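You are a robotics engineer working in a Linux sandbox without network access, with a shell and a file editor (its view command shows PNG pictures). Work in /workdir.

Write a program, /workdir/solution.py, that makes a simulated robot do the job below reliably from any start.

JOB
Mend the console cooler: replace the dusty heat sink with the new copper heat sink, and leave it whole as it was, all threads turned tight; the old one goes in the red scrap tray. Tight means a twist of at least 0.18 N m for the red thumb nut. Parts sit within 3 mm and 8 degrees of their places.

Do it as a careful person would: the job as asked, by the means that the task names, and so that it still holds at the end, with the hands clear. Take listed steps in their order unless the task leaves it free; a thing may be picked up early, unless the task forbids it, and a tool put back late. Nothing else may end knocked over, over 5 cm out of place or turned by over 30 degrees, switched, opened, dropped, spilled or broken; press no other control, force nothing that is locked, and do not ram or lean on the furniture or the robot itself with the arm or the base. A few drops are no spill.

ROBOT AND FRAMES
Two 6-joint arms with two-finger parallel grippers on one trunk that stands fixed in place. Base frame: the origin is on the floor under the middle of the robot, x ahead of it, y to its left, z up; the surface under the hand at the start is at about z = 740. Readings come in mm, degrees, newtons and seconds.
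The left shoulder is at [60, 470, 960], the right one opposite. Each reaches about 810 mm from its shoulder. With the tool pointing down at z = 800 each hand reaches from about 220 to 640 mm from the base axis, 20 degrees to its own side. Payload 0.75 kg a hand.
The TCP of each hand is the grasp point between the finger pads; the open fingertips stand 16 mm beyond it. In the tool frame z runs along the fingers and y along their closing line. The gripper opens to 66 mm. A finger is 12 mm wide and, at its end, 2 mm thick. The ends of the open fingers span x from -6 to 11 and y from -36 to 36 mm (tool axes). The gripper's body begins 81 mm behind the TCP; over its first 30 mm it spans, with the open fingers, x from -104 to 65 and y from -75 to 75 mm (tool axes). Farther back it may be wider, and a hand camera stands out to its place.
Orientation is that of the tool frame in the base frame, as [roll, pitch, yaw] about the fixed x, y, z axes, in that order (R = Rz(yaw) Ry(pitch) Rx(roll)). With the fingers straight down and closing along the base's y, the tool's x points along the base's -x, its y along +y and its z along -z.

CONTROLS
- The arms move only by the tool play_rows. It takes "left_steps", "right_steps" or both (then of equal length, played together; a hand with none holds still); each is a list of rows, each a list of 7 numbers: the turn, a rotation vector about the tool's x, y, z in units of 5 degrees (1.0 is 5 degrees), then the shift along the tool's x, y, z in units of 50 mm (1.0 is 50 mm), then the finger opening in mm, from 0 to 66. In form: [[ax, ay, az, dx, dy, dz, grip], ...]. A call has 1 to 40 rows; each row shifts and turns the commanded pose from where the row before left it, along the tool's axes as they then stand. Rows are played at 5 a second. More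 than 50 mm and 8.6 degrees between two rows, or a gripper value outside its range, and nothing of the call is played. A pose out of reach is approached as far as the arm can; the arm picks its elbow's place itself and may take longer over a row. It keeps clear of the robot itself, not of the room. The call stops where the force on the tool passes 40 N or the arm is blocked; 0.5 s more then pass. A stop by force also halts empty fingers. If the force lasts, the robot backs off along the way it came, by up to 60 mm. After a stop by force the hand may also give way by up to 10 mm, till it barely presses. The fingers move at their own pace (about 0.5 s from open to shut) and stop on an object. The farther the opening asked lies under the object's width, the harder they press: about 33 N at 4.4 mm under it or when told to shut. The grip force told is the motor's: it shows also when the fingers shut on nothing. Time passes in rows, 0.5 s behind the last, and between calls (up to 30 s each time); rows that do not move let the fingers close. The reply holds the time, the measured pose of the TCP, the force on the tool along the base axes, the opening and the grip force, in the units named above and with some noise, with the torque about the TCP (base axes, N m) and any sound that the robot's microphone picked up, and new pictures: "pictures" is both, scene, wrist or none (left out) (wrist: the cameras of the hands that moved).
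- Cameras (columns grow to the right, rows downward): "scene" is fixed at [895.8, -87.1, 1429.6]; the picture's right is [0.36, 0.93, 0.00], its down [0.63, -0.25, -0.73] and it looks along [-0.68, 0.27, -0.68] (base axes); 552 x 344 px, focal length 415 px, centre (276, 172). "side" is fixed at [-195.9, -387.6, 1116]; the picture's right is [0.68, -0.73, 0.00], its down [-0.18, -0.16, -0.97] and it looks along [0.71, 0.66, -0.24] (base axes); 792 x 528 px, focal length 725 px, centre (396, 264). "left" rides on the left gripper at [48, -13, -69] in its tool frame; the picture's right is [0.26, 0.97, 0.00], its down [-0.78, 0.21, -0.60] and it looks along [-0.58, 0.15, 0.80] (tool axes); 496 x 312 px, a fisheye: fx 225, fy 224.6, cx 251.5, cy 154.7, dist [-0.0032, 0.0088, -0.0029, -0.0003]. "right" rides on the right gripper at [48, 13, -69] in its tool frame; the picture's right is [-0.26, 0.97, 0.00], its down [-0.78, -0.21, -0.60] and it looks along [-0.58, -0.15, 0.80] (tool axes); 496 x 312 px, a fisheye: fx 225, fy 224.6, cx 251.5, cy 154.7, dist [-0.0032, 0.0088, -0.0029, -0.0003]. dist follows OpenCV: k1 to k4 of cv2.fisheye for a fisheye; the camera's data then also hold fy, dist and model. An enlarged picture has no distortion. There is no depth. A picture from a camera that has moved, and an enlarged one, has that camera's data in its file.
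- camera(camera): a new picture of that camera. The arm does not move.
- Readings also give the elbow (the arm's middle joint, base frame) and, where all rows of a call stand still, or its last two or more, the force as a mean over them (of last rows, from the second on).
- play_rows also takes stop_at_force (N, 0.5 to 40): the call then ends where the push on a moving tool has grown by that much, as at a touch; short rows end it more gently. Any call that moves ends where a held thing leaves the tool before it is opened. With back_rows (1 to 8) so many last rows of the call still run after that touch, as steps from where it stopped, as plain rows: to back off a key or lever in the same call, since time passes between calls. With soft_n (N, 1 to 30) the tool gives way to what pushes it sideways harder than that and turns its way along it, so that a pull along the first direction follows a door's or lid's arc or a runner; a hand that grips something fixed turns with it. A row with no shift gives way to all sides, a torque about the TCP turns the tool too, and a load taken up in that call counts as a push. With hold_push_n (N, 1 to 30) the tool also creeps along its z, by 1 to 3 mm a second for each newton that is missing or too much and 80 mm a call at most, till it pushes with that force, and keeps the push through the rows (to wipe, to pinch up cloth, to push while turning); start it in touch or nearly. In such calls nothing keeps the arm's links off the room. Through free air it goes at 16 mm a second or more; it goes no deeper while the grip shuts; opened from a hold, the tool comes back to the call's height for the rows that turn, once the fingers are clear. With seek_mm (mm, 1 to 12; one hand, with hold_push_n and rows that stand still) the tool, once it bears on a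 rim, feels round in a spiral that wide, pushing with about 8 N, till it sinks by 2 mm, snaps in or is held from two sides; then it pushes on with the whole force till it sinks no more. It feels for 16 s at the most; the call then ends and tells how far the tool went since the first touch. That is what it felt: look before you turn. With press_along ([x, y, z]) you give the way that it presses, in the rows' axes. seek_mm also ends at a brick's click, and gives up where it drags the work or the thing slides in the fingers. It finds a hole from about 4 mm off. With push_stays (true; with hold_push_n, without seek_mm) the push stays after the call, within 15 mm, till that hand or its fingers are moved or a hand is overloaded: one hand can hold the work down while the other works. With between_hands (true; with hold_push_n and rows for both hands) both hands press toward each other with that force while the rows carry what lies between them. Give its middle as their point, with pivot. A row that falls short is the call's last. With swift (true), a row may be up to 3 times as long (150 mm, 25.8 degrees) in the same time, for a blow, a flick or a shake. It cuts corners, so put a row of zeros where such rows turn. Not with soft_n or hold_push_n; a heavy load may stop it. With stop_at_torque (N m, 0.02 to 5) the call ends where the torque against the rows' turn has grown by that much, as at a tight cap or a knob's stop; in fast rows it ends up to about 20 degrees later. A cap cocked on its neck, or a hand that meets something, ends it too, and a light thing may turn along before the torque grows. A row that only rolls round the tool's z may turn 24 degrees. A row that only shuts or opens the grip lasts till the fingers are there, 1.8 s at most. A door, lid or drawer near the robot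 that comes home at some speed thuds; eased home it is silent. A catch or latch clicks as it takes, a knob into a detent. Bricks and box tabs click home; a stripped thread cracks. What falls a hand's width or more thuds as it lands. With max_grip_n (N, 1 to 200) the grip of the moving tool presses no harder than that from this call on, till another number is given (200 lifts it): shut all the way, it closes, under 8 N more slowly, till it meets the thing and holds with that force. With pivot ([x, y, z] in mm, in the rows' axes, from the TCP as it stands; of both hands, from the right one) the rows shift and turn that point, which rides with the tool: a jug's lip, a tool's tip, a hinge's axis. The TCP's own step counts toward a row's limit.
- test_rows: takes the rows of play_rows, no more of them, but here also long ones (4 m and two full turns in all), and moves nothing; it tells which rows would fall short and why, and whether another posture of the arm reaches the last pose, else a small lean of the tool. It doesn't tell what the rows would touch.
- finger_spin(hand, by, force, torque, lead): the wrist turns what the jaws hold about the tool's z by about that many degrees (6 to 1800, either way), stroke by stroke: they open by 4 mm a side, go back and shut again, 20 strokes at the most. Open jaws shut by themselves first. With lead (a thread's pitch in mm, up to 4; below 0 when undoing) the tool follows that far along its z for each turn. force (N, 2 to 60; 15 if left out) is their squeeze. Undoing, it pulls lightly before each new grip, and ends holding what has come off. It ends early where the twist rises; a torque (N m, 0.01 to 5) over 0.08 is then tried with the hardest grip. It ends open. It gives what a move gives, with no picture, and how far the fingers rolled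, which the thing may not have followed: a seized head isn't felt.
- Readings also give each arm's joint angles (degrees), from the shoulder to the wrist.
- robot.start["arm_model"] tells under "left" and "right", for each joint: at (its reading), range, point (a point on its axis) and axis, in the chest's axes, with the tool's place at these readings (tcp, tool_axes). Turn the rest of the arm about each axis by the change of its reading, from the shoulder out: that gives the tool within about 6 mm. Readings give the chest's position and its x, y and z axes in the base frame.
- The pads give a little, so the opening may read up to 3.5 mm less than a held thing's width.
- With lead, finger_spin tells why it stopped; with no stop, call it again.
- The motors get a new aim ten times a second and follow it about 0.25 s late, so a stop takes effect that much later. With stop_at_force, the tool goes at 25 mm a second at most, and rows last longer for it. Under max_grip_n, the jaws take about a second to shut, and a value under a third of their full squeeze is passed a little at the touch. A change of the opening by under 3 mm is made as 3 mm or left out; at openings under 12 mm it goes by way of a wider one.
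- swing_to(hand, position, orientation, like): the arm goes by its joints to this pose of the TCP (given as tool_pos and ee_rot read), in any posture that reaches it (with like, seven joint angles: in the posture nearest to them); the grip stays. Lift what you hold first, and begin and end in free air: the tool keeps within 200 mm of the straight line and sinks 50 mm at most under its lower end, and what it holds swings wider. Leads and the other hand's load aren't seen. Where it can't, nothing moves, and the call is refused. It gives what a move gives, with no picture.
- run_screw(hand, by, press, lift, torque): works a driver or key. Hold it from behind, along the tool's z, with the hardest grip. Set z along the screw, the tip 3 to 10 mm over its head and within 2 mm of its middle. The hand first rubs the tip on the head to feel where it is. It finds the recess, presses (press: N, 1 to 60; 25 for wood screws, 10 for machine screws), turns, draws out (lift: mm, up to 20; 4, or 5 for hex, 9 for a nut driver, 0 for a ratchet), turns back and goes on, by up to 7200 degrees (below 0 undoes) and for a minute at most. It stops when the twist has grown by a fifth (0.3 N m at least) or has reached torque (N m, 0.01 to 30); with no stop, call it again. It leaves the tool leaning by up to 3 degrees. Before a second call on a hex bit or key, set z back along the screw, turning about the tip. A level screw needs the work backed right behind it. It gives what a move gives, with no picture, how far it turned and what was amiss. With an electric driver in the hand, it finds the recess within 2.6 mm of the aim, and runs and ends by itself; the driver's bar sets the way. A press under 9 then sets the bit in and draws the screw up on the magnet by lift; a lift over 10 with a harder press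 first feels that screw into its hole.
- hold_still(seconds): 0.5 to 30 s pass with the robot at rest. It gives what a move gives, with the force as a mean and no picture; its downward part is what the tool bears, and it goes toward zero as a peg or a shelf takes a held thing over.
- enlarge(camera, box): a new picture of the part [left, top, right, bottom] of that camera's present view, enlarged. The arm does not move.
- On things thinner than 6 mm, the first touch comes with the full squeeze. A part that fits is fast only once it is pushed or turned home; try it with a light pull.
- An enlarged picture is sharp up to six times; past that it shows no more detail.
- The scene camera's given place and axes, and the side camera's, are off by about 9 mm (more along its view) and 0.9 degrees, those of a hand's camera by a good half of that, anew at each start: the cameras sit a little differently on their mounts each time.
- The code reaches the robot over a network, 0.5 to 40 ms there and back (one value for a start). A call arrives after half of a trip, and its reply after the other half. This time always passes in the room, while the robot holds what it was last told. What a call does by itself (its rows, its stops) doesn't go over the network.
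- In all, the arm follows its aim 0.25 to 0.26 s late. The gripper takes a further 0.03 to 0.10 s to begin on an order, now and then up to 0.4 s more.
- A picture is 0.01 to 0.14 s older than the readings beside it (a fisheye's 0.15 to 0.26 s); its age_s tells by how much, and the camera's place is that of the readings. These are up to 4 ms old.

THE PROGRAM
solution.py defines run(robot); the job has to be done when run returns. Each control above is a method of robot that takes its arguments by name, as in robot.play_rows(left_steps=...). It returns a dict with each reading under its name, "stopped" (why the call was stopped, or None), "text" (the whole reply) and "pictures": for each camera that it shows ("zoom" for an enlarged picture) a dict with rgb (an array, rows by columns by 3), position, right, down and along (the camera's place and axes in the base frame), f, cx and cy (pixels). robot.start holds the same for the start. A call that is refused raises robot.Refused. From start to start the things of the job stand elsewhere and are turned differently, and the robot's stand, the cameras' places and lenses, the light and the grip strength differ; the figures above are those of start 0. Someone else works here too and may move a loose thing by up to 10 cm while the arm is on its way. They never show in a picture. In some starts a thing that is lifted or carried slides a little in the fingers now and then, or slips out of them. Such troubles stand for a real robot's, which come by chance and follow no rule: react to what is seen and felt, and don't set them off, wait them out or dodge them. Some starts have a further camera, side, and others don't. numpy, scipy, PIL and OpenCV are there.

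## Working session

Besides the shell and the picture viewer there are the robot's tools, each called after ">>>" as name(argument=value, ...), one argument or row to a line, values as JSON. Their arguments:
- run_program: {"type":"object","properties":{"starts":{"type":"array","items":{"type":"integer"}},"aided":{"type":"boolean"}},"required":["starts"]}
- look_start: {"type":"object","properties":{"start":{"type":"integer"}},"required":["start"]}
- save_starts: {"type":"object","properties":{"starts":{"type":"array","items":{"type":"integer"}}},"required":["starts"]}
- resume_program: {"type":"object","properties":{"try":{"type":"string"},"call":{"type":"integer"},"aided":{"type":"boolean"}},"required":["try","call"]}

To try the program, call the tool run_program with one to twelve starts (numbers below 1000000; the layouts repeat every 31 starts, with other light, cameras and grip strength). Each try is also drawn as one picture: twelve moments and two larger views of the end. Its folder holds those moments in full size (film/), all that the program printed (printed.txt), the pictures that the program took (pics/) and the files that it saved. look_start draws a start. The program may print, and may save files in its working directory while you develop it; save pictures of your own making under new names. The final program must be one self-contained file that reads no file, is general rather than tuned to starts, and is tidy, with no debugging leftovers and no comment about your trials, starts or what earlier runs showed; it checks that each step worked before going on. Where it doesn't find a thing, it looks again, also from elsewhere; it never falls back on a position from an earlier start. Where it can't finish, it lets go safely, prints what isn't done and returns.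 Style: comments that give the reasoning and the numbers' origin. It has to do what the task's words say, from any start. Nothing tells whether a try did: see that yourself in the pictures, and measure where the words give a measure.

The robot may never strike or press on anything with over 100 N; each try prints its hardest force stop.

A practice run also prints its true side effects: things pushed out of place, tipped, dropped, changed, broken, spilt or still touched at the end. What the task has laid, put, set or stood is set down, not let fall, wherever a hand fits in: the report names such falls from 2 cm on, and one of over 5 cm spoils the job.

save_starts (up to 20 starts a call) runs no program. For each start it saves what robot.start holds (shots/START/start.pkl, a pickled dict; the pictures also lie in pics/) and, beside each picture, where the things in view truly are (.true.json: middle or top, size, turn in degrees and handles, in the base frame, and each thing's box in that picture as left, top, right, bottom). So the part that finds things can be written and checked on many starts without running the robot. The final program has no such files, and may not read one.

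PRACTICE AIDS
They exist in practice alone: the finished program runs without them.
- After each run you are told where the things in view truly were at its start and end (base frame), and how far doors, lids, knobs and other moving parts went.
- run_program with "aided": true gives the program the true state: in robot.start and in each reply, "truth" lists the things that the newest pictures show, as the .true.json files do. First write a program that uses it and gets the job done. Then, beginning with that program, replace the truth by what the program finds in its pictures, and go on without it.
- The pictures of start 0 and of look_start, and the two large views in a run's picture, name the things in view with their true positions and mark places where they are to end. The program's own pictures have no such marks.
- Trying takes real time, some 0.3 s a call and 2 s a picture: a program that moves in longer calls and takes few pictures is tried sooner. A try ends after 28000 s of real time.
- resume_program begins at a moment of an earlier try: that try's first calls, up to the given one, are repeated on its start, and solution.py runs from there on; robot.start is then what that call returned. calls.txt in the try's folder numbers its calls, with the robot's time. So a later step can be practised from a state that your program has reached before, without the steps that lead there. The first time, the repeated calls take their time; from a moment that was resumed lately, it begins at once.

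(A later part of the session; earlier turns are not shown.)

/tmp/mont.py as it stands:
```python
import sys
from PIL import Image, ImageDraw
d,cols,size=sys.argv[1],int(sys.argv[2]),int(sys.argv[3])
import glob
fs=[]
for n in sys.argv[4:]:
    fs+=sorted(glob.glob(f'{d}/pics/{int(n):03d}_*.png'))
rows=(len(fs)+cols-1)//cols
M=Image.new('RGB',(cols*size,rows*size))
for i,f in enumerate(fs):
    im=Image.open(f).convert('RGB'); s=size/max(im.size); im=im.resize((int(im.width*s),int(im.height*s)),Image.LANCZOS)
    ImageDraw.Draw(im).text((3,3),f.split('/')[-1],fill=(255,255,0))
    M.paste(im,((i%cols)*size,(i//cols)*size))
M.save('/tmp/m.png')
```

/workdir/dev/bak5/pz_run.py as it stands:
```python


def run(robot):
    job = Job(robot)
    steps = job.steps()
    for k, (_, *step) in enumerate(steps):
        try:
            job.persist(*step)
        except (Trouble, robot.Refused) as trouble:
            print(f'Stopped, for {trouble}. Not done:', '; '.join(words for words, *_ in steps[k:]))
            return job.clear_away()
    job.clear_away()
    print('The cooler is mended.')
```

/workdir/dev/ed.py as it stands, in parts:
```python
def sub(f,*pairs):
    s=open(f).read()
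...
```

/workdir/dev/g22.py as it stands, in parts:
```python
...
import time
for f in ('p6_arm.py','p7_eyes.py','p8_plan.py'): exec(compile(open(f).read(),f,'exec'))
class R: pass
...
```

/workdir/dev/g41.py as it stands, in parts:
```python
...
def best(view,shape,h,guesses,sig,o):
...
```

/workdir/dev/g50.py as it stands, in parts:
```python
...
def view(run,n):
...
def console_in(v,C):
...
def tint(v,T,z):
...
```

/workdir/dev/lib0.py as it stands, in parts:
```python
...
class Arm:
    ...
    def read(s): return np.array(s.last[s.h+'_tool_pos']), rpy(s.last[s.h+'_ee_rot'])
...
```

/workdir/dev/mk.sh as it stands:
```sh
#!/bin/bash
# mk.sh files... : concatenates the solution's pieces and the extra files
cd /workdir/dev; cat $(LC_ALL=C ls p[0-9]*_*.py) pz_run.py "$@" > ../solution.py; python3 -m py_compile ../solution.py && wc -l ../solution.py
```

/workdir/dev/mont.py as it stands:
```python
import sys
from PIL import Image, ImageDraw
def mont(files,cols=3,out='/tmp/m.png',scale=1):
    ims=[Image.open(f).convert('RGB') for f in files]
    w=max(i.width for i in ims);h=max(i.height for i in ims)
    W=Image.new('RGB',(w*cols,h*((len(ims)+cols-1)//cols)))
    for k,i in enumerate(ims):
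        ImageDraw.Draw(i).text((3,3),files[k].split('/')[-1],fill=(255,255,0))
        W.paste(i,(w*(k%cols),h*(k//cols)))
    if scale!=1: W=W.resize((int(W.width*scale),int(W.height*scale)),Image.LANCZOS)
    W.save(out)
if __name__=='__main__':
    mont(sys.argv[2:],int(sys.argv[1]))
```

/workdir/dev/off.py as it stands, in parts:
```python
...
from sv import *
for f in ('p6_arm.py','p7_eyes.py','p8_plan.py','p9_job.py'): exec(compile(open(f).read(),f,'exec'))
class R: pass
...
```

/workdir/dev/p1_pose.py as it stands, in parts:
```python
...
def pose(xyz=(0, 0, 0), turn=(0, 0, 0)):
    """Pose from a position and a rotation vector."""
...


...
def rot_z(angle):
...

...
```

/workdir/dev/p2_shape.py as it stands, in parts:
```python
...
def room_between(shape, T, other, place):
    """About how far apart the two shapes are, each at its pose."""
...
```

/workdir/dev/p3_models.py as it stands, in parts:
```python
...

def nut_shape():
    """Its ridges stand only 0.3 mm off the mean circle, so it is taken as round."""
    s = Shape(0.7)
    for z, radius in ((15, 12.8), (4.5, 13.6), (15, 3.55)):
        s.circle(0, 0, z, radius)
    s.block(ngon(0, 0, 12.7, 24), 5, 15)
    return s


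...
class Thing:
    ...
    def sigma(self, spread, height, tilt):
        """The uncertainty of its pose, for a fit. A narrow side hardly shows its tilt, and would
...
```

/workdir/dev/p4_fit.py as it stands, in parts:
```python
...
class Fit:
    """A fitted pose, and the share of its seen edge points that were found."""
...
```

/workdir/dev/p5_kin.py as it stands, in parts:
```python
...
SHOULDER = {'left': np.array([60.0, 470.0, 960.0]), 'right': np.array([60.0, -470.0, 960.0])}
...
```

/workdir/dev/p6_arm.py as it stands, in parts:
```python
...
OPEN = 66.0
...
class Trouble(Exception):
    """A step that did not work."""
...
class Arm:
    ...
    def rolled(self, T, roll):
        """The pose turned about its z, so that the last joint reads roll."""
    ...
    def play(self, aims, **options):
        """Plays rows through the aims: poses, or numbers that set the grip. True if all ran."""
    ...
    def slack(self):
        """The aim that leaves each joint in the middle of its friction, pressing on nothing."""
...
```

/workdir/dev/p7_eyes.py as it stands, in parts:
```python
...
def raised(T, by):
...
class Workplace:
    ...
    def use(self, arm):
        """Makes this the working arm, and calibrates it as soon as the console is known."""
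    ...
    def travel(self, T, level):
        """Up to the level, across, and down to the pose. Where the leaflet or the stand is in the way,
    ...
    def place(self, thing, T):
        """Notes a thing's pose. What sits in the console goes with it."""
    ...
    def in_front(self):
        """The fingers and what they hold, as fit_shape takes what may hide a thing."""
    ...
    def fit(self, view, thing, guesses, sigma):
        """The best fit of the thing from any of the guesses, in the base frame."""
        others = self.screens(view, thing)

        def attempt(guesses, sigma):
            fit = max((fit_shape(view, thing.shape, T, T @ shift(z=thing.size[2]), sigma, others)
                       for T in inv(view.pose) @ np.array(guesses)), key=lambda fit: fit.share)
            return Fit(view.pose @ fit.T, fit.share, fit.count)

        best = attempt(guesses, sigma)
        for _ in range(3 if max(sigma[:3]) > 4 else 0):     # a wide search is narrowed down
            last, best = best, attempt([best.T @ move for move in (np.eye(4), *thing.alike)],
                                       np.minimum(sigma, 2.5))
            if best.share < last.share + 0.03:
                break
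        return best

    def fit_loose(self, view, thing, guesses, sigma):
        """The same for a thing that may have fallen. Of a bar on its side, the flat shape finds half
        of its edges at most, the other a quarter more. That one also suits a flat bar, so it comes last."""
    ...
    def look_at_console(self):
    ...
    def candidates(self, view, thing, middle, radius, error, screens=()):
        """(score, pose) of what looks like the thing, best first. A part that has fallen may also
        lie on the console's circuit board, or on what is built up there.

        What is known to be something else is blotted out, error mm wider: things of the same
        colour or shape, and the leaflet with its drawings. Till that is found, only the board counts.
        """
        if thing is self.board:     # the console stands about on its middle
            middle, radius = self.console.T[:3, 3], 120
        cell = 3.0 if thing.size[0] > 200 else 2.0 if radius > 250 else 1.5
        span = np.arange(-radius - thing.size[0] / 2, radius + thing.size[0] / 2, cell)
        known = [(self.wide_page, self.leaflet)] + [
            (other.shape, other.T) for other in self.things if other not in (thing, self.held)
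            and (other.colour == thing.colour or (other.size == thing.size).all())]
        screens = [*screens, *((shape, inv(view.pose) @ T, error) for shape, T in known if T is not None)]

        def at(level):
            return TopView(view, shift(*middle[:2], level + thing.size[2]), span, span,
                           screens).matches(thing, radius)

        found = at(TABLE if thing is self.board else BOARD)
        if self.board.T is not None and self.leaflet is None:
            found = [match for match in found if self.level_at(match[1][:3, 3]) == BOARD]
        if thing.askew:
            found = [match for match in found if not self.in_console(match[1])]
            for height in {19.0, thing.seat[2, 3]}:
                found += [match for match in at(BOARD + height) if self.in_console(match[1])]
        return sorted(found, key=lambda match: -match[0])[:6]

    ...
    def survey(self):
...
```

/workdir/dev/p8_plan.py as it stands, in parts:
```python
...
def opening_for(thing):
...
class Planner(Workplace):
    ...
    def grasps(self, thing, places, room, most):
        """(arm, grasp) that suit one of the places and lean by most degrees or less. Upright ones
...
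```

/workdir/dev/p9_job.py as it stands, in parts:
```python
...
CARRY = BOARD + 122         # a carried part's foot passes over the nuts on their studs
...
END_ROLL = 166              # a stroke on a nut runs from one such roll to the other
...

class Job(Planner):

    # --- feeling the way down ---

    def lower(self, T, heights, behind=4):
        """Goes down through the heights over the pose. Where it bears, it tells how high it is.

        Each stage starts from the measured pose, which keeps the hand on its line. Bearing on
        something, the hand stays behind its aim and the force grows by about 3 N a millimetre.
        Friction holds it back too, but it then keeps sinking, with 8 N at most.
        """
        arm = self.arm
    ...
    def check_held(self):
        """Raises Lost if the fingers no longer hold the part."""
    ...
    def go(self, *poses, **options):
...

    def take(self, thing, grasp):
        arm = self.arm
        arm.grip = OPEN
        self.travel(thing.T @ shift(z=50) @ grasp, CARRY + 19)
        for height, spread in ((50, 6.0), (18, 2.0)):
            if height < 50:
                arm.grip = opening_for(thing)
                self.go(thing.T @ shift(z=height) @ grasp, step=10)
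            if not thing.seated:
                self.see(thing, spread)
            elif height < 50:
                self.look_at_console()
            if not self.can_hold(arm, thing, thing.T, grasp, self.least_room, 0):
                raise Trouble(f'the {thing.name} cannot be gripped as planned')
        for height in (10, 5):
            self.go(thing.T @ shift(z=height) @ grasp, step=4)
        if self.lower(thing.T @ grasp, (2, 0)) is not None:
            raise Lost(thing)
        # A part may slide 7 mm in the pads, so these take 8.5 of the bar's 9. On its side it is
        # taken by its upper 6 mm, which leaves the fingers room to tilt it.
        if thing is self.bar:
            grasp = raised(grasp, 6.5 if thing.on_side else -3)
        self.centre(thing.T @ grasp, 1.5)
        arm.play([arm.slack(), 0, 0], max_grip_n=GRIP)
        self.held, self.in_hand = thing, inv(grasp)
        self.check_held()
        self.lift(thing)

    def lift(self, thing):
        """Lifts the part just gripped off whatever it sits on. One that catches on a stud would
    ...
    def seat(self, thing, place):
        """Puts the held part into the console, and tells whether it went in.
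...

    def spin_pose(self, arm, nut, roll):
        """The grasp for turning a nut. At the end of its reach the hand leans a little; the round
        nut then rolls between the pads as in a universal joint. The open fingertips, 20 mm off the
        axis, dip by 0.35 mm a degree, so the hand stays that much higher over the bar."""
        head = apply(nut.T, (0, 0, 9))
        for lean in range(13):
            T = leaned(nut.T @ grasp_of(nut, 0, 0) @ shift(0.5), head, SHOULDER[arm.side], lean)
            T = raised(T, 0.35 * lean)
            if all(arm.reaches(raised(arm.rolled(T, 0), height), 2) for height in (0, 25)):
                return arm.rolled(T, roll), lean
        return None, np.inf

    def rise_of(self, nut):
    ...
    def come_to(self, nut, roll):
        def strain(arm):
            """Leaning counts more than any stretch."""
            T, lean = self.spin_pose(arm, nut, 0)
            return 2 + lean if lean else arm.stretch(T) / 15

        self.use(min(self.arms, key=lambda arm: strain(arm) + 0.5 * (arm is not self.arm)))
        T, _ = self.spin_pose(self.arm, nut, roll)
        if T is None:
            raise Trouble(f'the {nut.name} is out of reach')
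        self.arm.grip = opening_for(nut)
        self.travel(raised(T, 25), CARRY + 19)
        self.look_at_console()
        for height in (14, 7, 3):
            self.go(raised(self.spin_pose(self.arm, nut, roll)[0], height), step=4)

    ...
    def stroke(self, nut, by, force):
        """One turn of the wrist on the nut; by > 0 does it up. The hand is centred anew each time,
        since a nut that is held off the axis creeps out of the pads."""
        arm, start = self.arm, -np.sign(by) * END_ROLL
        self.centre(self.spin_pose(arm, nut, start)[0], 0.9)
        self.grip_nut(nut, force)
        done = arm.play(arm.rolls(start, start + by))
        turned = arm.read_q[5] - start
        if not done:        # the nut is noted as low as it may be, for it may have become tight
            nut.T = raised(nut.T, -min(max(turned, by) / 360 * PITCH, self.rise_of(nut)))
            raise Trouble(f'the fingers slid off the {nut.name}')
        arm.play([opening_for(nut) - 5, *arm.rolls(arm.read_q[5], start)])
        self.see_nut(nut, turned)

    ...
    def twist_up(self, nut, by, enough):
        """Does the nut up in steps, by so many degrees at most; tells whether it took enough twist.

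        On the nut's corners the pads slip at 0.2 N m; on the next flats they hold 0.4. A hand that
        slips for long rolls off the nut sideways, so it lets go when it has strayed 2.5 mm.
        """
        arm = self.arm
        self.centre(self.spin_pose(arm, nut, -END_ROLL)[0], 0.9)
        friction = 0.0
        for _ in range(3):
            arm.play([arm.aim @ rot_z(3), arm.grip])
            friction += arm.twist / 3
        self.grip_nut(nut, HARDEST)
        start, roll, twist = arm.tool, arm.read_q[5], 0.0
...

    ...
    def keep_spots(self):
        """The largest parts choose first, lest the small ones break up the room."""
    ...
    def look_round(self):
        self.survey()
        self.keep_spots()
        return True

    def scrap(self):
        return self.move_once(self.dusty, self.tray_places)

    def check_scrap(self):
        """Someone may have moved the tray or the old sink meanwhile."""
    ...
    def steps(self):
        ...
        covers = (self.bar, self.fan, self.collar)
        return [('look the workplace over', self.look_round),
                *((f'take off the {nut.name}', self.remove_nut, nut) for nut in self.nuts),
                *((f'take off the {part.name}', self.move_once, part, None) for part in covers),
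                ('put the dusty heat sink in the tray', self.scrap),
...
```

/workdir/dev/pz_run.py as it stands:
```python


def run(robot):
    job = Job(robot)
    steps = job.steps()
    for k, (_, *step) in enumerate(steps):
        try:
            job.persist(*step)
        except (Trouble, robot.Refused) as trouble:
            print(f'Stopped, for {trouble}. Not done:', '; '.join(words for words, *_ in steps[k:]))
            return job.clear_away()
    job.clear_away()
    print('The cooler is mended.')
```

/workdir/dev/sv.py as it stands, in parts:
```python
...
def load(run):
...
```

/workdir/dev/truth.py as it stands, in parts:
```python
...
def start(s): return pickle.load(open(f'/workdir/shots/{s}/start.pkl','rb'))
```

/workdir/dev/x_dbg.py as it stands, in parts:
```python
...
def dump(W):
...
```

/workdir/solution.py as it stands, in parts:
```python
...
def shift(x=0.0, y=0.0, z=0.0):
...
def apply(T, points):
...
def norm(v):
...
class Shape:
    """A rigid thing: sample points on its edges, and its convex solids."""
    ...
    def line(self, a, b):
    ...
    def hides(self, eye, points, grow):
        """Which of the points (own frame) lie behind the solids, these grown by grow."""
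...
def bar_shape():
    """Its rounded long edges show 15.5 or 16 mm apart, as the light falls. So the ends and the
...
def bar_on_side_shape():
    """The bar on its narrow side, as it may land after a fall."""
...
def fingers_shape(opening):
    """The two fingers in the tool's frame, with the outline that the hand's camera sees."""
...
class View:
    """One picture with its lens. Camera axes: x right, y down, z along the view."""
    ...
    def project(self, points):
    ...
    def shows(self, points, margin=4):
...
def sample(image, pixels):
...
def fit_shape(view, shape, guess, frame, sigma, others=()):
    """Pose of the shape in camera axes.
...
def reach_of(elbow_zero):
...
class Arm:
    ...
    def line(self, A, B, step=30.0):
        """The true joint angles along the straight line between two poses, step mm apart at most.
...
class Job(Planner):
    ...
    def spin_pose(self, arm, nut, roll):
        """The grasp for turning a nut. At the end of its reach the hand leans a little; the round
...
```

```bash
cd /workdir/dev; cat x_dbg.py | head -60; cat sv.py | head -30; ls -d ../runs/05[3-9]* ../runs/060* | tr '\n' ' '; sed -n 1,117p p2_shape.py | grep -n "def " ; python3 /tmp/mont.py ../runs/062_start514 4 400 $(ls ../runs/062_start514/pics | grep png | awk -F_ '{print $1+0}' | sort -n | tail -8)
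```

```text
# ---- development only: logging round the real classes ----
import pickle, time, traceback
np.set_printoptions(precision=2, suppress=True, linewidth=170)
LOG=[]; TRUTH={}; PICS=[]; FITS=[]; NOW=[0]
class Spy:
    def __init__(s,robot): s.r=robot; s.start=robot.start; s.Refused=robot.Refused; s.n=0; s.keep(robot.start)
    def keep(s,out):
        NOW[0]=out.get('time',NOW[0])
        if out.get('truth'): TRUTH['now']=out['truth']
    def __getattr__(s,n):
        f=getattr(s.r,n)
        def g(**k):
            w0=time.time(); out=f(**k); s.keep(out); s.n+=1
            LOG.append(dict(wall=time.time()-w0,call=n,args=k,out={a:b for a,b in out.items() if a!='pictures'}))
            if out.get('pictures'): PICS.append((len(LOG),list(out['pictures'].values())[0]))
            extra=[l for l in out.get('text','').split('\n') if l and not l.startswith(('left_','right_','chest','time','left joints allow','right joints allow')) and n not in('enlarge','camera')]
            extra=[e for e in extra if 'joints allow' not in e and not e.startswith(('stops so far','stopped in'))]
            if extra or out.get('stopped'): say('   TEXT',out.get('stopped'),extra)
            return out
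        return g
TXT=[]
def say(*a): TXT.append(' '.join(map(str,('%4d %5.0f'%(len(LOG),NOW[0]),)+a)))
_fs=fit_shape
def fit_shape(view,shape,guess,frame,sigma,others=()):
    f=_fs(view,shape,guess,frame,sigma,others); f.dbg=(view,shape,f.T.copy(),others); RECENT.append(f); del RECENT[:-30]; return f
RECENT=[]
def note_fit(name,f,W):
    view,shape,T,others=f.dbg
    px=view.project(seen_edges(view,shape,T,others)[0]) if f.count else np.zeros((0,2))
    k=[i for i,(n,p) in enumerate(PICS) if p['rgb'] is view.raw][-1]
    FITS.append(dict(pic=k,name=name,share=f.share,px=px.astype(np.float32),T=T,pose=getattr(view,'pose',None),mount=W.arm.mount,opening=W.arm.opening)); return k
_vi=View.__init__
def _init(s,p): _vi(s,p); s.raw=p['rgb']
View.__init__=_init
_fit=Workplace.fit
def fit_(W,view,thing,guesses,sigma):
    f=_fit(W,view,thing,guesses,sigma); f.dbg=(view,thing.shape,inv(view.pose)@f.T,RECENT[-1].dbg[3]); k=note_fit(thing.name,f,W)
    say('  fit p%d'%k,thing.name,'%.2f'%f.share,f.count,'moved',six(inv(guesses[0])@f.T).round(1)); return f
Workplace.fit=fit_
_cand=Workplace.candidates
def cand_(W,view,thing,*a):
    c=_cand(W,view,thing,*a); say('  cand p%d'%(len(PICS)-1),thing.name,[('%.2f'%s,int(T[0,3]),int(T[1,3])) for s,T in c]); return c
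Workplace.candidates=cand_
_cal=Workplace.calibrate
def cal_(W):
    try: _cal(W)
    finally: say('calibrated',W.arm.side,W.arm.zeros,W.arm.mount[:3,3],'console',W.console.T[:3,3],'%.1f'%yaw_of(W.console.T))
Workplace.calibrate=cal_
_sh=Workplace.see_held
def sh_(W,view):
    before=W.in_hand
    RECENT.clear()
    try: return _sh(W,view)
    finally:
        f=max(RECENT,key=lambda f:f.share); k=note_fit('held',f,W)
        say('  held p%d'%k,W.held.name,'%.2f'%f.share,f.count,'moved',six(inv(before)@W.in_hand).round(1))
Workplace.see_held=sh_
_low=Job.lower
def low_(W,T,hs,*b):
"sv.py run cols size pics... : the logged pictures with their fits"
import functools
from v import *
def load(run):
    d=pickle.load(open(sorted(glob.glob('/workdir/runs/'+run+'*'))[0]+'/log.pkl','rb'))
    return d
def pic(d,k):
    p=dict(d['pics'][k][1]); p['rgb']=cv2.imdecode(p['rgb'],1); return p
def render(d,k,size,fits=True):
    p=pic(d,k); im=np.clip((p['rgb'][...,::-1]/245.)**.7*255,0,255).astype(np.uint8); sc=size/im.shape[1]
    im=cv2.resize(im,None,fx=sc,fy=sc,interpolation=cv2.INTER_AREA if sc<1 else cv2.INTER_CUBIC); txt='p%d c%d'%(k,d['pics'][k][0])
    for f,col in zip([f for f in d['fits'] if f['pic']==k and fits],[(0,255,0),(255,0,255),(0,255,255),(255,255,0)]*3):
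        for u in f['px'][::2]: cv2.circle(im,tuple(np.rint(((u+.5)*sc-.5)*16).astype(int)),11,col,-1,cv2.LINE_AA,4)
        txt+=' %s %.2f'%(f['name'].split()[0][:4]+f['name'].split()[-1][:3],f['share'])
    cv2.putText(im,txt,(4,14),0,.45,(0,255,255),1,cv2.LINE_AA); return im
if __name__=='__main__':
    d=load(sys.argv[1])
    grid([render(d,int(k.rstrip('n')),int(sys.argv[3]),k[-1]!='n') for k in sys.argv[4:]],int(sys.argv[2]))
../runs/053_start372 ../runs/053_start374 ../runs/053_start378 ../runs/053_start383 ../runs/054_start375 ../runs/054_start377 ../runs/054_start385 ../runs/054_start389 ../runs/054_start390 ../runs/054_start394 ../runs/054_start397 ../runs/054_start399 ../runs/054_start401 ../runs/054_start405 ../runs/054_start414 ../runs/054_start421 ../runs/055_start434 ../runs/055_start435 ../runs/055_start438 ../runs/055_start441 ../runs/055_start443 ../runs/055_start444 ../runs/055_start446 ../runs/055_start448 ../runs/055_start449 ../runs/055_start450 ../runs/055_start452 ../runs/055_start453 ../runs/056_start516 ../runs/056_start517 ../runs/056_start518 ../runs/056_start519 ../runs/056_start520 ../runs/056_start521 ../runs/056_start522 ../runs/056_start523 ../runs/056_start524 ../runs/056_start525 ../runs/056_start526 ../runs/056_start527 ../runs/057_start130 ../runs/057_start518 ../runs/057_start519 ../runs/057_start521 ../runs/058_start454 ../runs/058_start455 ../runs/058_start456 ../runs/058_start457 ../runs/059_start454 ../runs/059_start456 ../runs/059_start459 ../runs/059_start461 ../runs/060_start456 ../runs/060_start460 ../runs/060_start461 ../runs/060_start462 9:    def __init__(self, spacing):
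17:    def _add(self, points, tangents):
21:    def line(self, a, b):
27:    def outline(self, corners, z):
31:    def circle(self, x, y, z, radius):
37:    def prism(self, corners, low, high):
44:    def solid(self, corners):
49:    def block(self, corners, low, high):
52:    def box(self, corners, low, high):
56:    def walls(self, outer, inner, high):
60:    def post(self, x, y, radius, low, high):
64:    def edges_from(self, eye):
76:    def hides(self, eye, points, grow):
90:    def probes(self):
94:    def distance(self, points):
99:def room_between(shape, T, other, place):
105:def rect(x, y, size_x, size_y):
110:def square(size):
114:def ngon(x, y, radius, count=12):
```

View /tmp/m.png

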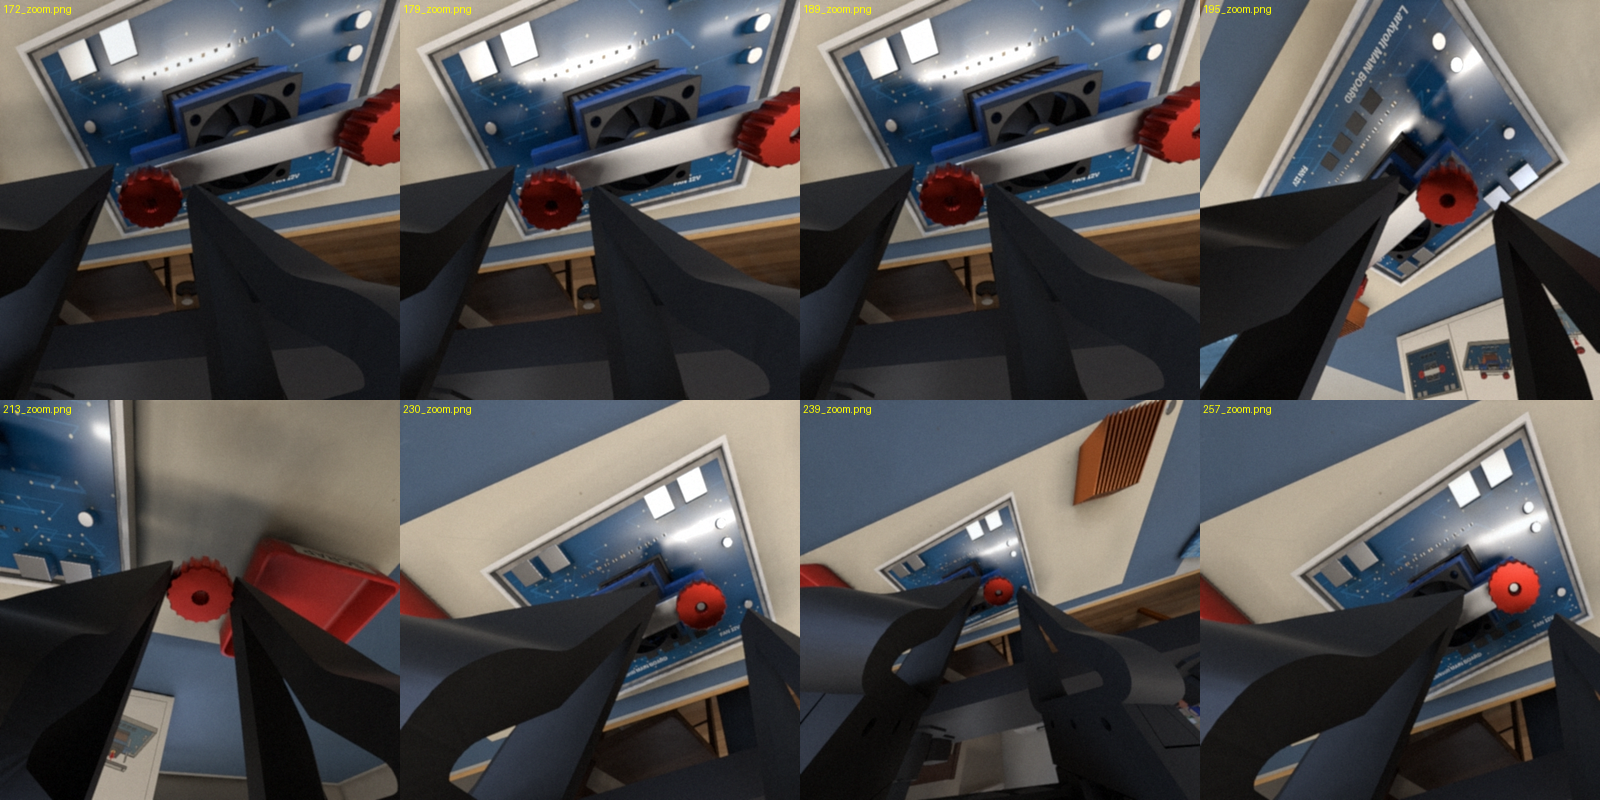

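```bash
cd /workdir/dev; cat > g51.py <<'E'
exec(open('/workdir/solution.py').read())
import pickle
class R: pass
r=R(); r.start=pickle.load(open('/workdir/shots/0/start.pkl','rb')); W=Job(r); n=W.nuts[0]
for z in (-2,0,2):
  for a in W.arms: a.zeros[2]=z; a.reach=reach_of(z)
  print(z,round(W.arms[0].reach))
  for p in [(464,10),(469,0),(457,106),(444,10),(434,10),(473,-137),(402,-1)]:
    n.T=shift(*p,843); print('  ',p,[W.spin_pose(a,n,0)[1] for a in W.arms])
E
python3 g51.py; cd ../runs; for d in */; do s=${d##*start}; s=${s%/}; if [ $((s%31)) = 18 ]; then echo "$d $(grep -c . $d/printed.txt) $(grep -h 'Trying\|Stopped\|done\|mended' $d/printed.txt | cut -c1-70 | tr '\n' ';')"; fi; done
```

```text
-2 597
   (464, 10) [9, inf]
   (469, 0) [12, 12]
   (457, 106) [0, inf]
   (444, 10) [6, 10]
   (434, 10) [4, 8]
   (473, -137) [inf, 0]
   (402, -1) [1, 0]
0 595
   (464, 10) [10, inf]
   (469, 0) [inf, inf]
   (457, 106) [0, inf]
   (444, 10) [6, 10]
   (434, 10) [4, 9]
   (473, -137) [inf, 0]
   (402, -1) [1, 1]
2 593
   (464, 10) [10, inf]
   (469, 0) [inf, inf]
   (457, 106) [0, inf]
   (444, 10) [7, 11]
   (434, 10) [5, 9]
   (473, -137) [inf, 0]
   (402, -1) [2, 1]
035_start18/ 3 Trying again: the second thumb nut is not where it was;done;
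041_start49/ 3 Trying again: the clamp bar is not where it was;done;
049_start173/ 3 Trying again: the first thumb nut is not where it was;done;
051_start328/ 6 Trying again: the fingers slid off the second thumb nut;Trying again: the second thumb nut is still on its thread;Trying again: the fan is not where it was;Trying again: the fingers slid off the second thumb nut;done;
052_start359/ 3 Trying again: the left arm was stopped in row 3 (left hand): the force;done;
054_start390/ 17 Trying again: the fingers slid off the second thumb nut;Trying again: the second thumb nut is not where it was;Trying again: the clamp bar did not land where the ground should be;Trying again: there is no place for the clamp bar;Trying again: there is no place for the clamp bar;Trying again: there is no place for the clamp bar;Trying again: there is no place for the clamp bar;Trying again: there is no place for the clamp bar;Trying again: there is no place for the clamp bar;Trying again: there is no place for the clamp bar;Trying again: there is no place for the clamp bar;
054_start421/ 2 done;
055_start452/ 8 Trying again: the fingers slid off the second thumb nut;Trying again: the fingers slid off the second thumb nut;Trying again: the second thumb nut hangs on a stud;Trying again: the clamp bar is not where it was;Trying again: the air collar is not where it was;Trying again: the fingers slid off the second thumb nut;done;
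062_start514/ 25 Trying again: the fingers slid off the second thumb nut;
```

```bash
cd /workdir/dev; cat > g52.py <<'E'
import pickle,glob,sys,time
exec(open('/workdir/solution.py').read())
def ends(w,h):
    s=Shape(0.5)
    for x in (-58.5,58.5): s.line((x,-w/2,h),(x,w/2,h))
    return s
rows=[]
for dd in sorted(glob.glob('/workdir/runs/05[4789]*')+glob.glob('/workdir/runs/060*')):
    try: d=pickle.load(open(dd+'/log.pkl','rb'))
    except Exception: continue
    for f in d['fits']:
        if f['name']!='clamp bar' or f['share']<0.5: continue
        n,p=d['pics'][f['pic']]; p=dict(p); p['rgb']=cv2.imdecode(p['rgb'],1); v=View(p); T=f['T']; B=f['pose']@T
        t=next((l['out']['truth'] for l in d['log'][:n][::-1] if l['out'].get('truth')),[]); t=t['things'] if isinstance(t,dict) else t
        t=[x for x in t if 'clamp' in x['name']]
        err=norm(np.array(t[0]['centre'][:2])-B[:2,3]) if t else 999; tilt=t[0]['tilt'] if t else -1
        # which shape
        hand=[(fingers_shape(f['opening']),inv(f['mount']),1.5)]
        px=f['px']; dist=lambda sh:np.mean([np.linalg.norm(v.project(apply(T,sh.points))-u,axis=1).min() for u in px[::10]])
        side=dist(bar_on_side_shape())<dist(bar_shape()); w,h=(8,15.7) if side else (14,9)
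        pts=apply(T,np.array([(x,0,h) for x in range(-40,41,2)],float))
        keep=v.shows(pts)&~hand[0][0].hides(inv(hand[0][1])[:3,3],apply(inv(hand[0][1]),pts),1.5)
        rgb=sample(v.smooth,v.project(pts)[None])[0]; tint=np.log((rgb[:,2]+10)/(rgb[:,0]+10))
        e=fit_shape(v,ends(w,h),T,T,[0.1]*6,hand)
        rows.append((dd[-12:],f['pic'],f['share'],side,err,tilt,(np.abs(tint)>0.45).mean(),(np.abs(tint[keep])>0.45).mean(),e.share,e.count))
pickle.dump(rows,open('/tmp/rows.pkl','wb'))
good=[r for r in rows if r[4]<12]; print(len(good))
for k,nm in ((2,'share'),(6,'tint'),(7,'tintk'),(8,'ends')): print(nm,np.percentile([r[k] for r in good],[0,1,5,50,95,99,100]).round(2))
for r in rows:
    if r[4]>=12 or r[3] or r[6]>0.15 or r[8]<0.5: print(r[0],r[1],'%.2f side %d err %.0f tilt %.0f tint %.2f %.2f ends %.2f %d'%r[2:])
E
time python3 g52.py 2>&1 | tail -70
```

```text
372
share [0.54 0.66 0.72 0.85 0.93 0.95 0.98]
tint [0. 0. 0. 0. 0. 0. 0.]
tintk [0. 0. 0. 0. 0. 0. 0.]
ends [0.04 0.63 0.79 0.98 0.99 0.99 0.99]
054_start399 70 0.78 side 0 err 12 tilt 0 tint 0.00 0.00 ends 0.83 56
059_start454 54 0.94 side 0 err 12 tilt 124 tint 0.00 0.00 ends 0.97 56
059_start454 57 0.62 side 1 err 188 tilt 180 tint 0.00 0.00 ends 0.09 32
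059_start454 66 0.96 side 0 err 12 tilt 126 tint 0.00 0.00 ends 0.97 56
059_start454 67 0.86 side 0 err 14 tilt 126 tint 0.00 0.00 ends 0.98 35
059_start454 68 0.84 side 0 err 14 tilt 126 tint 0.00 0.00 ends 0.99 28
059_start454 86 0.66 side 1 err 2 tilt 90 tint 0.00 0.00 ends 0.98 32
059_start454 87 0.71 side 1 err 6 tilt 90 tint 0.00 0.00 ends 0.04 16
059_start454 88 0.54 side 1 err 9 tilt 90 tint 0.00 0.00 ends 0.04 16
059_start454 90 0.66 side 1 err 2 tilt 90 tint 0.00 0.00 ends 0.99 32
059_start454 91 0.71 side 1 err 2 tilt 90 tint 0.00 0.00 ends 0.99 16
059_start454 92 0.66 side 1 err 3 tilt 90 tint 0.00 0.00 ends 0.98 16
059_start454 100 0.79 side 1 err 9 tilt 0 tint 0.00 0.00 ends 0.90 16
059_start454 112 0.88 side 0 err 39 tilt 56 tint 0.00 0.00 ends 0.98 56
059_start459 44 0.71 side 0 err 26 tilt 50 tint 0.00 0.00 ends 0.98 56
059_start459 45 0.85 side 0 err 28 tilt 50 tint 0.00 0.00 ends 0.98 56
059_start459 46 0.82 side 0 err 28 tilt 50 tint 0.00 0.00 ends 0.98 56
059_start459 48 0.88 side 0 err 30 tilt 127 tint 0.00 0.00 ends 0.95 56
059_start459 49 0.81 side 0 err 29 tilt 127 tint 0.00 0.00 ends 0.92 56
059_start459 50 0.79 side 0 err 29 tilt 127 tint 0.00 0.00 ends 0.88 55
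060_start461 56 0.70 side 1 err 13 tilt 0 tint 0.00 0.00 ends 0.07 32
060_start461 70 0.66 side 1 err 7 tilt 90 tint 0.00 0.00 ends 0.97 32
060_start461 71 0.70 side 1 err 18 tilt 90 tint 0.00 0.00 ends 0.30 32
060_start461 75 0.61 side 1 err 7 tilt 90 tint 0.00 0.00 ends 0.97 32
060_start461 76 0.65 side 1 err 18 tilt 90 tint 0.00 0.00 ends 0.28 32
060_start461 78 0.67 side 1 err 8 tilt 90 tint 0.00 0.00 ends 0.97 32
060_start461 79 0.72 side 1 err 21 tilt 90 tint 0.00 0.00 ends 0.41 17
060_start461 81 0.62 side 1 err 7 tilt 90 tint 0.00 0.00 ends 0.97 32
060_start461 82 0.68 side 1 err 22 tilt 90 tint 0.00 0.00 ends 0.29 25
real	0m6.772s
user	0m6.721s
sys	0m0.224s
```

```bash
cd /workdir/dev; python3 - <<'E'
exec(open('ed.py').read())
sub('p3_models.py',
'''def nut_shape():''',
'''def bar_ends_shape(width, height):
    s = Shape(0.5)
    for x in (-58.5, 58.5):
        s.line((x, 1 - width / 2, height), (x, width / 2 - 1, height))
    return s


def nut_shape():''')
sub('p7_eyes.py',
'''                break
        return best

''',
'''                break
        return best if thing is not self.bar or self.is_bar(view, best.T) else Fit(best.T)

    def is_bar(self, view, T):
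        """Any two long edges may pass for the bar's: a rim's, or those of the collar under its seat.
        But it shows over 60 % of its ends, and is grey where the seat is 60 % blue or yellow."""
        T, (_, width, top) = inv(view.pose) @ T, self.bar.size
        middle = apply(T, np.linspace((-40, 0, top), (40, 0, top)))
        red, _, blue = np.log(sample(view.smooth, view.project(middle)[None])[0] + 10).T
        ends = fit_shape(view, bar_ends_shape(width, top), T, T, [0.1] * 6, self.in_front())
        return ends.share > 0.5 and (np.abs(blue - red) > 0.45).mean() < 0.3

''',
'''        known = [(self.wide_page, self.leaflet)] + [''',
'''        known = [(self.page if thing is self.bar else self.wide_page, self.leaflet)] + [''')
sub('p9_job.py',
'''    def take(self, thing, grasp):
        arm = self.arm
        arm.grip = OPEN
''',
'''    def close_on(self, thing, grasp):
        """Shuts the fingers on the thing, and returns its pose in the tool's frame."""
        arm = self.arm
        arm.grip = OPEN
''',
'''        self.held, self.in_hand = thing, inv(grasp)
        self.check_held()
        self.lift(thing)
''',
'''        return inv(grasp)

    def take(self, thing, grasp):
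        self.in_hand, self.held = self.close_on(thing, grasp), thing
        self.check_held()
        self.lift(thing)
''',
'''    def spin_pose(self, arm, nut, roll):
        """The grasp for turning a nut. At the end of its reach the hand leans a little; the round
        nut then rolls between the pads as in a universal joint. The open fingertips, 20 mm off the
        axis, dip by 0.35 mm a degree, so the hand stays that much higher over the bar."""
        head = apply(nut.T, (0, 0, 9))
        for lean in range(13):
''',
'''    def spin_grasp(self, arm, nut):
        """(lean, pose) for turning a nut. At the end of its reach the hand leans a little; the round
        nut then rolls between the pads as in a universal joint. The open fingertips, 20 mm off the
        axis, dip by 0.35 mm a degree, so the hand stays that much higher over the bar."""
        head = apply(nut.T, (0, 0, 9))
        for lean in range(16):
''',
'''                return arm.rolled(T, roll), lean
        return None, np.inf
''',
'''                return lean, T
        return np.inf, None

    def spin_pose(self, nut, roll):
        _, T = self.spin_grasp(self.arm, nut)
        if T is None:
            raise Trouble(f'the {nut.name} is out of reach')
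        return self.arm.rolled(T, roll)

    def draw_near(self):
        """A hand that leans by over 6 degrees tends to slide off a nut. If one lies that far out, the
        console is drawn 25 mm nearer by its clamp bar: 5 degrees less, and half of the 5 cm allowed."""
        leans = np.array([[self.spin_grasp(arm, nut)[0] for arm in self.arms] for nut in self.nuts])
        if self.drawn or leans.min(1).max() <= 6:
            return
        arm = self.arms[leans[leans.min(1).argmax()].argmin()]
        way = SHOULDER[arm.side][:2] - self.bar.T[:2, 3]
        pull = shift(*25 * way / norm(way))
        if any(room_between(self.console.shape, pull @ self.console.T, other.shape, other.T) < 10
               for other in (self.tray, self.copper)):
            return
        self.use(arm)
        grasp = next((T for able, T in self.grasps(self.bar, [self.bar.T], 2.0, 33) if able is arm), None)
        if grasp is not None:
            self.close_on(self.bar, grasp)
            self.drawn, start = True, arm.tool
            self.go(pull @ start, step=2, free=False)
            self.place(self.console, shift(*(arm.tool - start)[:2, 3]) @ self.console.T)
            arm.play([arm.slack(), opening_for(self.bar)])
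            self.go(raised(arm.tool, 25), step=6)
            self.look_at_console()
''',
'''            T, lean = self.spin_pose(arm, nut, 0)
''',
'''            lean, T = self.spin_grasp(arm, nut)
''',
'''        T, _ = self.spin_pose(self.arm, nut, roll)
        if T is None:
            raise Trouble(f'the {nut.name} is out of reach')
        self.arm.grip = opening_for(nut)
        self.travel(raised(T, 25), CARRY + 19)
''',
'''        self.arm.grip = opening_for(nut)
        self.travel(raised(self.spin_pose(nut, roll), 25), CARRY + 19)
''',
'''raised(self.spin_pose(self.arm, nut, roll)[0], height)''','''raised(self.spin_pose(nut, roll), height)''',
'''self.spin_pose(arm, nut, start)[0]''','''self.spin_pose(nut, start)''',
'''self.spin_pose(arm, nut, -END_ROLL)[0]''','''self.spin_pose(nut, -END_ROLL)''',
'''        self.survey()
        self.keep_spots()
        return True
''',
'''        self.survey()
        return True

    def prepare(self):
        self.draw_near()
        self.keep_spots()
        return True
''',
'''        return [('look the workplace over', self.look_round),
''',
'''        return [('look the workplace over', self.look_round),
                ('make the workplace ready', self.prepare),
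''',
'''class Job(Planner):

''',
'''class Job(Planner):
    drawn = False           # whether the console has been drawn nearer

''')
sub('pz_run.py',
'''        except (Trouble, robot.Refused) as trouble:
''',
'''        except Exception as trouble:        # whatever has gone wrong, the hands let go safely
''')
E
grep -n "spin_pose\|spin_grasp" p*.py x_*.py; grep -n "def shift" -A6 p1_pose.py; grep -n "SHOULDER *=" p*.py; sed -n 60,120p x_dbg.py; ./mk.sh
cat > g53.py <<'E'
import pickle,glob
exec(open('g50.py').read().split("if __name__")[0])
class R: pass
r=R(); r.start=pickle.load(open('/workdir/shots/0/start.pkl','rb')); W=Job(r); W.arm=W.arms[0]
C=shift(350,27,752)@rot_z(-88)
for n in (316,586,624,742,764):
    v=view('062_start549',n); f=max((console_in(v,C@rot_z(a)) for a in (0,180)),key=lambda f:f.share)
    W.arm.opening=30 if n==316 else 66
    print(n,W.fit(v,W.bar,[v.pose@f.T@bar.seat],bar.sigma(2,2,2)).share)
ok=bad=0
for dd in sorted(glob.glob('/workdir/runs/04[5-9]*')+glob.glob('/workdir/runs/05[0-57]*')):
    try: d=pickle.load(open(dd+'/log.pkl','rb'))
    except Exception: continue
    for f in d['fits']:
        if f['name']!='clamp bar' or f['share']<0.5: continue
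        n,p=d['pics'][f['pic']]; p=dict(p); p['rgb']=cv2.imdecode(p['rgb'],1); v=View(p); v.pose=f['pose']; W.arm.mount,W.arm.opening=f['mount'],f['opening']
        if W.is_bar(v,v.pose@f['T']): ok+=1
        else: bad+=1; print(dd[-12:],f['pic'],round(f['share'],2))
print(ok,bad)
E
python3 g53.py
```

```text
p9_job.py:351:    def spin_grasp(self, arm, nut):
p9_job.py:363:    def spin_pose(self, nut, roll):
p9_job.py:364:        _, T = self.spin_grasp(self.arm, nut)
p9_job.py:372:        leans = np.array([[self.spin_grasp(arm, nut)[0] for arm in self.arms] for nut in self.nuts])
p9_job.py:413:            lean, T = self.spin_grasp(arm, nut)
p9_job.py:418:        self.travel(raised(self.spin_pose(nut, roll), 25), CARRY + 19)
p9_job.py:421:            self.go(raised(self.spin_pose(nut, roll), height), step=4)
p9_job.py:461:        self.centre(self.spin_pose(nut, start), 0.9)
p9_job.py:514:        self.centre(self.spin_pose(nut, -END_ROLL), 0.9)
14:def shift(x=0.0, y=0.0, z=0.0):
15-    return pose((x, y, z))
16-
17-
18-def rot_x(angle):
19-    return pose(turn=(angle, 0, 0))
20-
p5_kin.py:7:SHOULDER = {'left': np.array([60.0, 470.0, 960.0]), 'right': np.array([60.0, -470.0, 960.0])}
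def low_(W,T,hs,*b):
    n=len(LOG); o=_low(W,T,hs,*b); a=W.arm; rows=[]
    for l,h in zip(LOG[n:],hs):
        r=l['out']; R=shift(*r[a.side+'_tool_pos']); R[:3,:3]=Rotation.from_euler('xyz',r[a.side+'_ee_rot'],degrees=True).as_matrix()
        d=forward(a.side,joints(a.side,R)+a.zeros)[:3,3]-T[:3,3]; rows.append('%g:%.1f(%.1f,%.1f)%.0f'%(h,d[2],d[0],d[1],r[a.side+'_force'][2]))
    say('  lower',None if o is None else '%.1f'%o,' '.join(rows)); return o
Job.lower=low_
_plan=Planner.plan
def plan_(W,t,g):
    o=_plan(W,t,g); say('  plan',t.name,o[0].side,'lean %.0f'%(180-tilt_of(o[1])),o[2][:3,3].round(),'%.0f'%yaw_of(o[2]),o[3]); return o
Planner.plan=plan_
_sn=Job.see_nut
def sn_(W,n,*a):
    r=_sn(W,n,*a); say('  rise %.1f -> %.1f'%(r,W.rise_of(n))); return r
Job.see_nut=sn_
def dump(W):
    open('log.txt','w').write('\n'.join(TXT)+'\n')
    for n,p in PICS: p['rgb']=cv2.imencode('.jpg',np.asarray(p['rgb']),[1,97,cv2.IMWRITE_JPEG_SAMPLING_FACTOR,cv2.IMWRITE_JPEG_SAMPLING_FACTOR_444])[1]
    pickle.dump(dict(log=LOG,pics=PICS,fits=FITS,bare=W.bare,things={t.name:t.T for t in W.things}),open('log.pkl','wb'))
_pl=Arm.play
def pl_(a,aims,**k):
    r=_pl(a,aims,**k)
    if 'max_grip_n' in k: say('  grip %.1f'%a.opening,a.reply[a.side+'_gripper_force'],a.reply[a.side+'_force'],a.tool[:3,3].round(1))
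    elif a.grip==0 and len(aims)>8 and abs(a.read_q[5])>160 or 'stop_at_torque' in k: say('  rolled to %.0f'%a.read_q[5],a.opening,a.reply[a.side+'_wrist_torque'],a.reply[a.side+'_force'],a.tool[:3,3].round(1))
    return r
Arm.play=pl_
_go=Job.go
def go_(W,*p,**k):
    try: _go(W,*p,**k)
    finally:
        if k.get('free') is False: say('  lift miss',(W.arm.tool-p[-1])[:3,3].round(1),W.arm.reply[W.arm.side+'_force'],W.arm.opening)
Job.go=go_

_rec=Job.recover
def rec_(W,t):
    say('RECOVER',t,'|',truth_line()); return _rec(W,t)
Job.recover=rec_
def truth_line():
    t=TRUTH.get('now') or []; t=t['things'] if isinstance(t,dict) else t
    return '; '.join('%s %d %d %d y%d t%d'%(x['name'].split()[-1] if 'sink' not in x['name'] else x['name'][:6],*x['centre'],x['yaw'],x['tilt']) for x in t if 'centre' in x and 'leaflet' not in x['name'] and 'board' not in x['name'])
TW=[]
_tw=Arm.twist.fget
def tw_(a):
    r=_tw(a); TW.append('%.0f:%.2f'%(a.read_q[5],r)); return r
Arm.twist=property(tw_)
_tu=Job.twist_up
def tu_(W,n,*a):
    try: return _tu(W,n,*a)
    finally: say('  twist',n.name,*TW); TW.clear()
Job.twist_up=tu_
2120 ../solution.py
316 0.7529417405201647
586 0.0
624 0.0
742 0.0
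764 0.0
052_start369 48 0.52
336 1
```

```bash
cd /workdir/dev; ./mk.sh x_dbg.py e9.py
```

```text
2254 ../solution.py
```

>>> run_program(
  starts=[514,549,452,390],
  aided=true,
)

```text
start 514: the program ran to its end; ended at 1594 s after 1283 calls; force stops 0; side effects: none; picture: runs/063_start514/film.png
truly, at the start (base frame, mm): open games console middle [455.0, 57.0, 801.0], turned -86.0 degrees; copper heat sink middle [534.0, -162.0, 768.0], turned -96.0 degrees; blue air collar middle [460.0, 58.0, 813.0], turned -86.0 degrees; processor fan middle [460.0, 58.0, 822.0], turned -86.0 degrees; clamp bar middle [460.0, 58.0, 834.0], turned -86.0 degrees; red thumb nut middle [457.0, 106.0, 846.0], turned -86.0 degrees; red thumb nut middle [464.0, 10.0, 846.0], turned -86.0 degrees; dusty heat sink middle [460.0, 58.0, 787.0], turned -86.0 degrees; scrap tray top [517.0, 301.0, 756.0], turned -91.0 degrees; beige job board middle [459.0, 56.0, 746.0], turned -91.0 degrees; red scrap tray middle [517.0, 301.0, 766.0], turned -91.0 degrees
truly, at the end (base frame, mm): open games console middle [439.0, 72.0, 801.0], turned -85.0 degrees; copper heat sink middle [444.0, 73.0, 787.0], turned -85.0 degrees; blue air collar middle [445.0, 72.0, 813.0], turned -85.0 degrees; processor fan middle [445.0, 72.0, 822.0], turned -85.0 degrees; clamp bar middle [444.0, 72.0, 834.0], turned -85.0 degrees; red thumb nut middle [448.0, 25.0, 846.0], turned 118.0 degrees; red thumb nut middle [440.0, 121.0, 846.0], turned 78.0 degrees; dusty heat sink middle [518.0, 302.0, 772.0], turned -16.0 degrees; scrap tray top [517.0, 301.0, 756.0], turned -91.0 degrees; red scrap tray middle [517.0, 301.0, 766.0], turned -91.0 degrees
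Trying again: the first thumb nut is not where it was
Trying again: the second thumb nut is not where it was
done
cpu 94.256786026

start 549: the program ran to its end; ended at 1286 s after 975 calls; force stops 0; side effects: none; picture: runs/063_start549/film.png
truly, at the start (base frame, mm): open games console middle [357.0, 28.0, 801.0], turned -87.0 degrees; copper heat sink middle [464.0, -182.0, 768.0], turned 62.0 degrees; blue air collar middle [362.0, 28.0, 813.0], turned -87.0 degrees; processor fan middle [362.0, 28.0, 822.0], turned -87.0 degrees; clamp bar middle [362.0, 28.0, 834.0], turned -87.0 degrees; red thumb nut middle [359.0, 76.0, 846.0], turned -87.0 degrees; red thumb nut middle [365.0, -20.0, 846.0], turned -87.0 degrees; dusty heat sink middle [362.0, 28.0, 787.0], turned -87.0 degrees; scrap tray top [420.0, 281.0, 756.0], turned -89.0 degrees; beige job board middle [367.0, 36.0, 746.0], turned -89.0 degrees; red scrap tray middle [420.0, 281.0, 766.0], turned -89.0 degrees; console cooler leaflet middle [663.0, 105.0, 873.0], turned -93.0 degrees
truly, at the end (base frame, mm): open games console middle [352.0, 31.0, 801.0], turned -85.0 degrees; copper heat sink middle [358.0, 32.0, 787.0], turned 95.0 degrees; blue air collar middle [357.0, 32.0, 813.0], turned -85.0 degrees; processor fan middle [357.0, 32.0, 822.0], turned -85.0 degrees; clamp bar middle [358.0, 31.0, 834.0], turned -85.0 degrees; red thumb nut middle [353.0, 80.0, 846.0], turned 26.0 degrees; red thumb nut middle [361.0, -16.0, 846.0], turned -84.0 degrees; dusty heat sink middle [421.0, 283.0, 772.0], turned -29.0 degrees; scrap tray top [420.0, 282.0, 756.0], turned -89.0 degrees; red scrap tray middle [420.0, 282.0, 766.0], turned -89.0 degrees
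done
cpu 65.774551207

start 452: the program ran to its end; ended at 1323 s after 1027 calls; force stops 0; side effects: none; picture: runs/063_start452/film.png
truly, at the start (base frame, mm): open games console middle [455.0, 57.0, 801.0], turned -86.0 degrees; copper heat sink middle [534.0, -162.0, 768.0], turned -96.0 degrees; blue air collar middle [460.0, 58.0, 813.0], turned -86.0 degrees; processor fan middle [460.0, 58.0, 822.0], turned -86.0 degrees; clamp bar middle [460.0, 58.0, 834.0], turned -86.0 degrees; red thumb nut middle [457.0, 106.0, 846.0], turned -86.0 degrees; red thumb nut middle [464.0, 10.0, 846.0], turned -86.0 degrees; dusty heat sink middle [460.0, 58.0, 787.0], turned -86.0 degrees; scrap tray top [517.0, 301.0, 756.0], turned -91.0 degrees; red scrap tray middle [517.0, 301.0, 766.0], turned -91.0 degrees; beige job board middle [459.0, 56.0, 746.0], turned -91.0 degrees
truly, at the end (base frame, mm): open games console middle [430.0, 71.0, 801.0], turned -88.0 degrees; copper heat sink middle [435.0, 71.0, 787.0], turned -88.0 degrees; blue air collar middle [435.0, 71.0, 813.0], turned -88.0 degrees; processor fan middle [435.0, 72.0, 822.0], turned -88.0 degrees; clamp bar middle [435.0, 71.0, 834.0], turned -88.0 degrees; red thumb nut middle [433.0, 119.0, 846.0], turned -159.0 degrees; red thumb nut middle [437.0, 23.0, 846.0], turned -42.0 degrees; dusty heat sink middle [517.0, 301.0, 772.0], turned -31.0 degrees; scrap tray top [517.0, 301.0, 756.0], turned -91.0 degrees; red scrap tray middle [517.0, 301.0, 766.0], turned -91.0 degrees
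done
cpu 60.778912102999996

start 390: the program ran to its end; ended at 1337 s after 1032 calls; force stops 0; side effects: none; picture: runs/063_start390/film.png
truly, at the start (base frame, mm): open games console middle [455.0, 58.0, 801.0], turned -86.0 degrees; copper heat sink middle [534.0, -161.0, 768.0], turned -96.0 degrees; blue air collar middle [460.0, 58.0, 813.0], turned -86.0 degrees; processor fan middle [460.0, 58.0, 822.0], turned -86.0 degrees; clamp bar middle [460.0, 58.0, 834.0], turned -86.0 degrees; red thumb nut middle [457.0, 106.0, 846.0], turned -86.0 degrees; red thumb nut middle [464.0, 10.0, 846.0], turned -86.0 degrees; dusty heat sink middle [460.0, 58.0, 787.0], turned -86.0 degrees; scrap tray top [517.0, 301.0, 756.0], turned -91.0 degrees; red scrap tray middle [517.0, 301.0, 766.0], turned -91.0 degrees; beige job board middle [459.0, 56.0, 746.0], turned -91.0 degrees
truly, at the end (base frame, mm): open games console middle [437.0, 76.0, 801.0], turned -84.0 degrees; copper heat sink middle [442.0, 76.0, 787.0], turned -84.0 degrees; blue air collar middle [443.0, 75.0, 813.0], turned -84.0 degrees; processor fan middle [443.0, 75.0, 822.0], turned -84.0 degrees; clamp bar middle [442.0, 76.0, 834.0], turned -85.0 degrees; red thumb nut middle [437.0, 124.0, 846.0], turned 6.0 degrees; red thumb nut middle [447.0, 28.0, 846.0], turned 101.0 degrees; dusty heat sink middle [518.0, 301.0, 772.0], turned -16.0 degrees; scrap tray top [517.0, 301.0, 756.0], turned -91.0 degrees; red scrap tray middle [517.0, 301.0, 766.0], turned -91.0 degrees
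done
cpu 47.484168873
```

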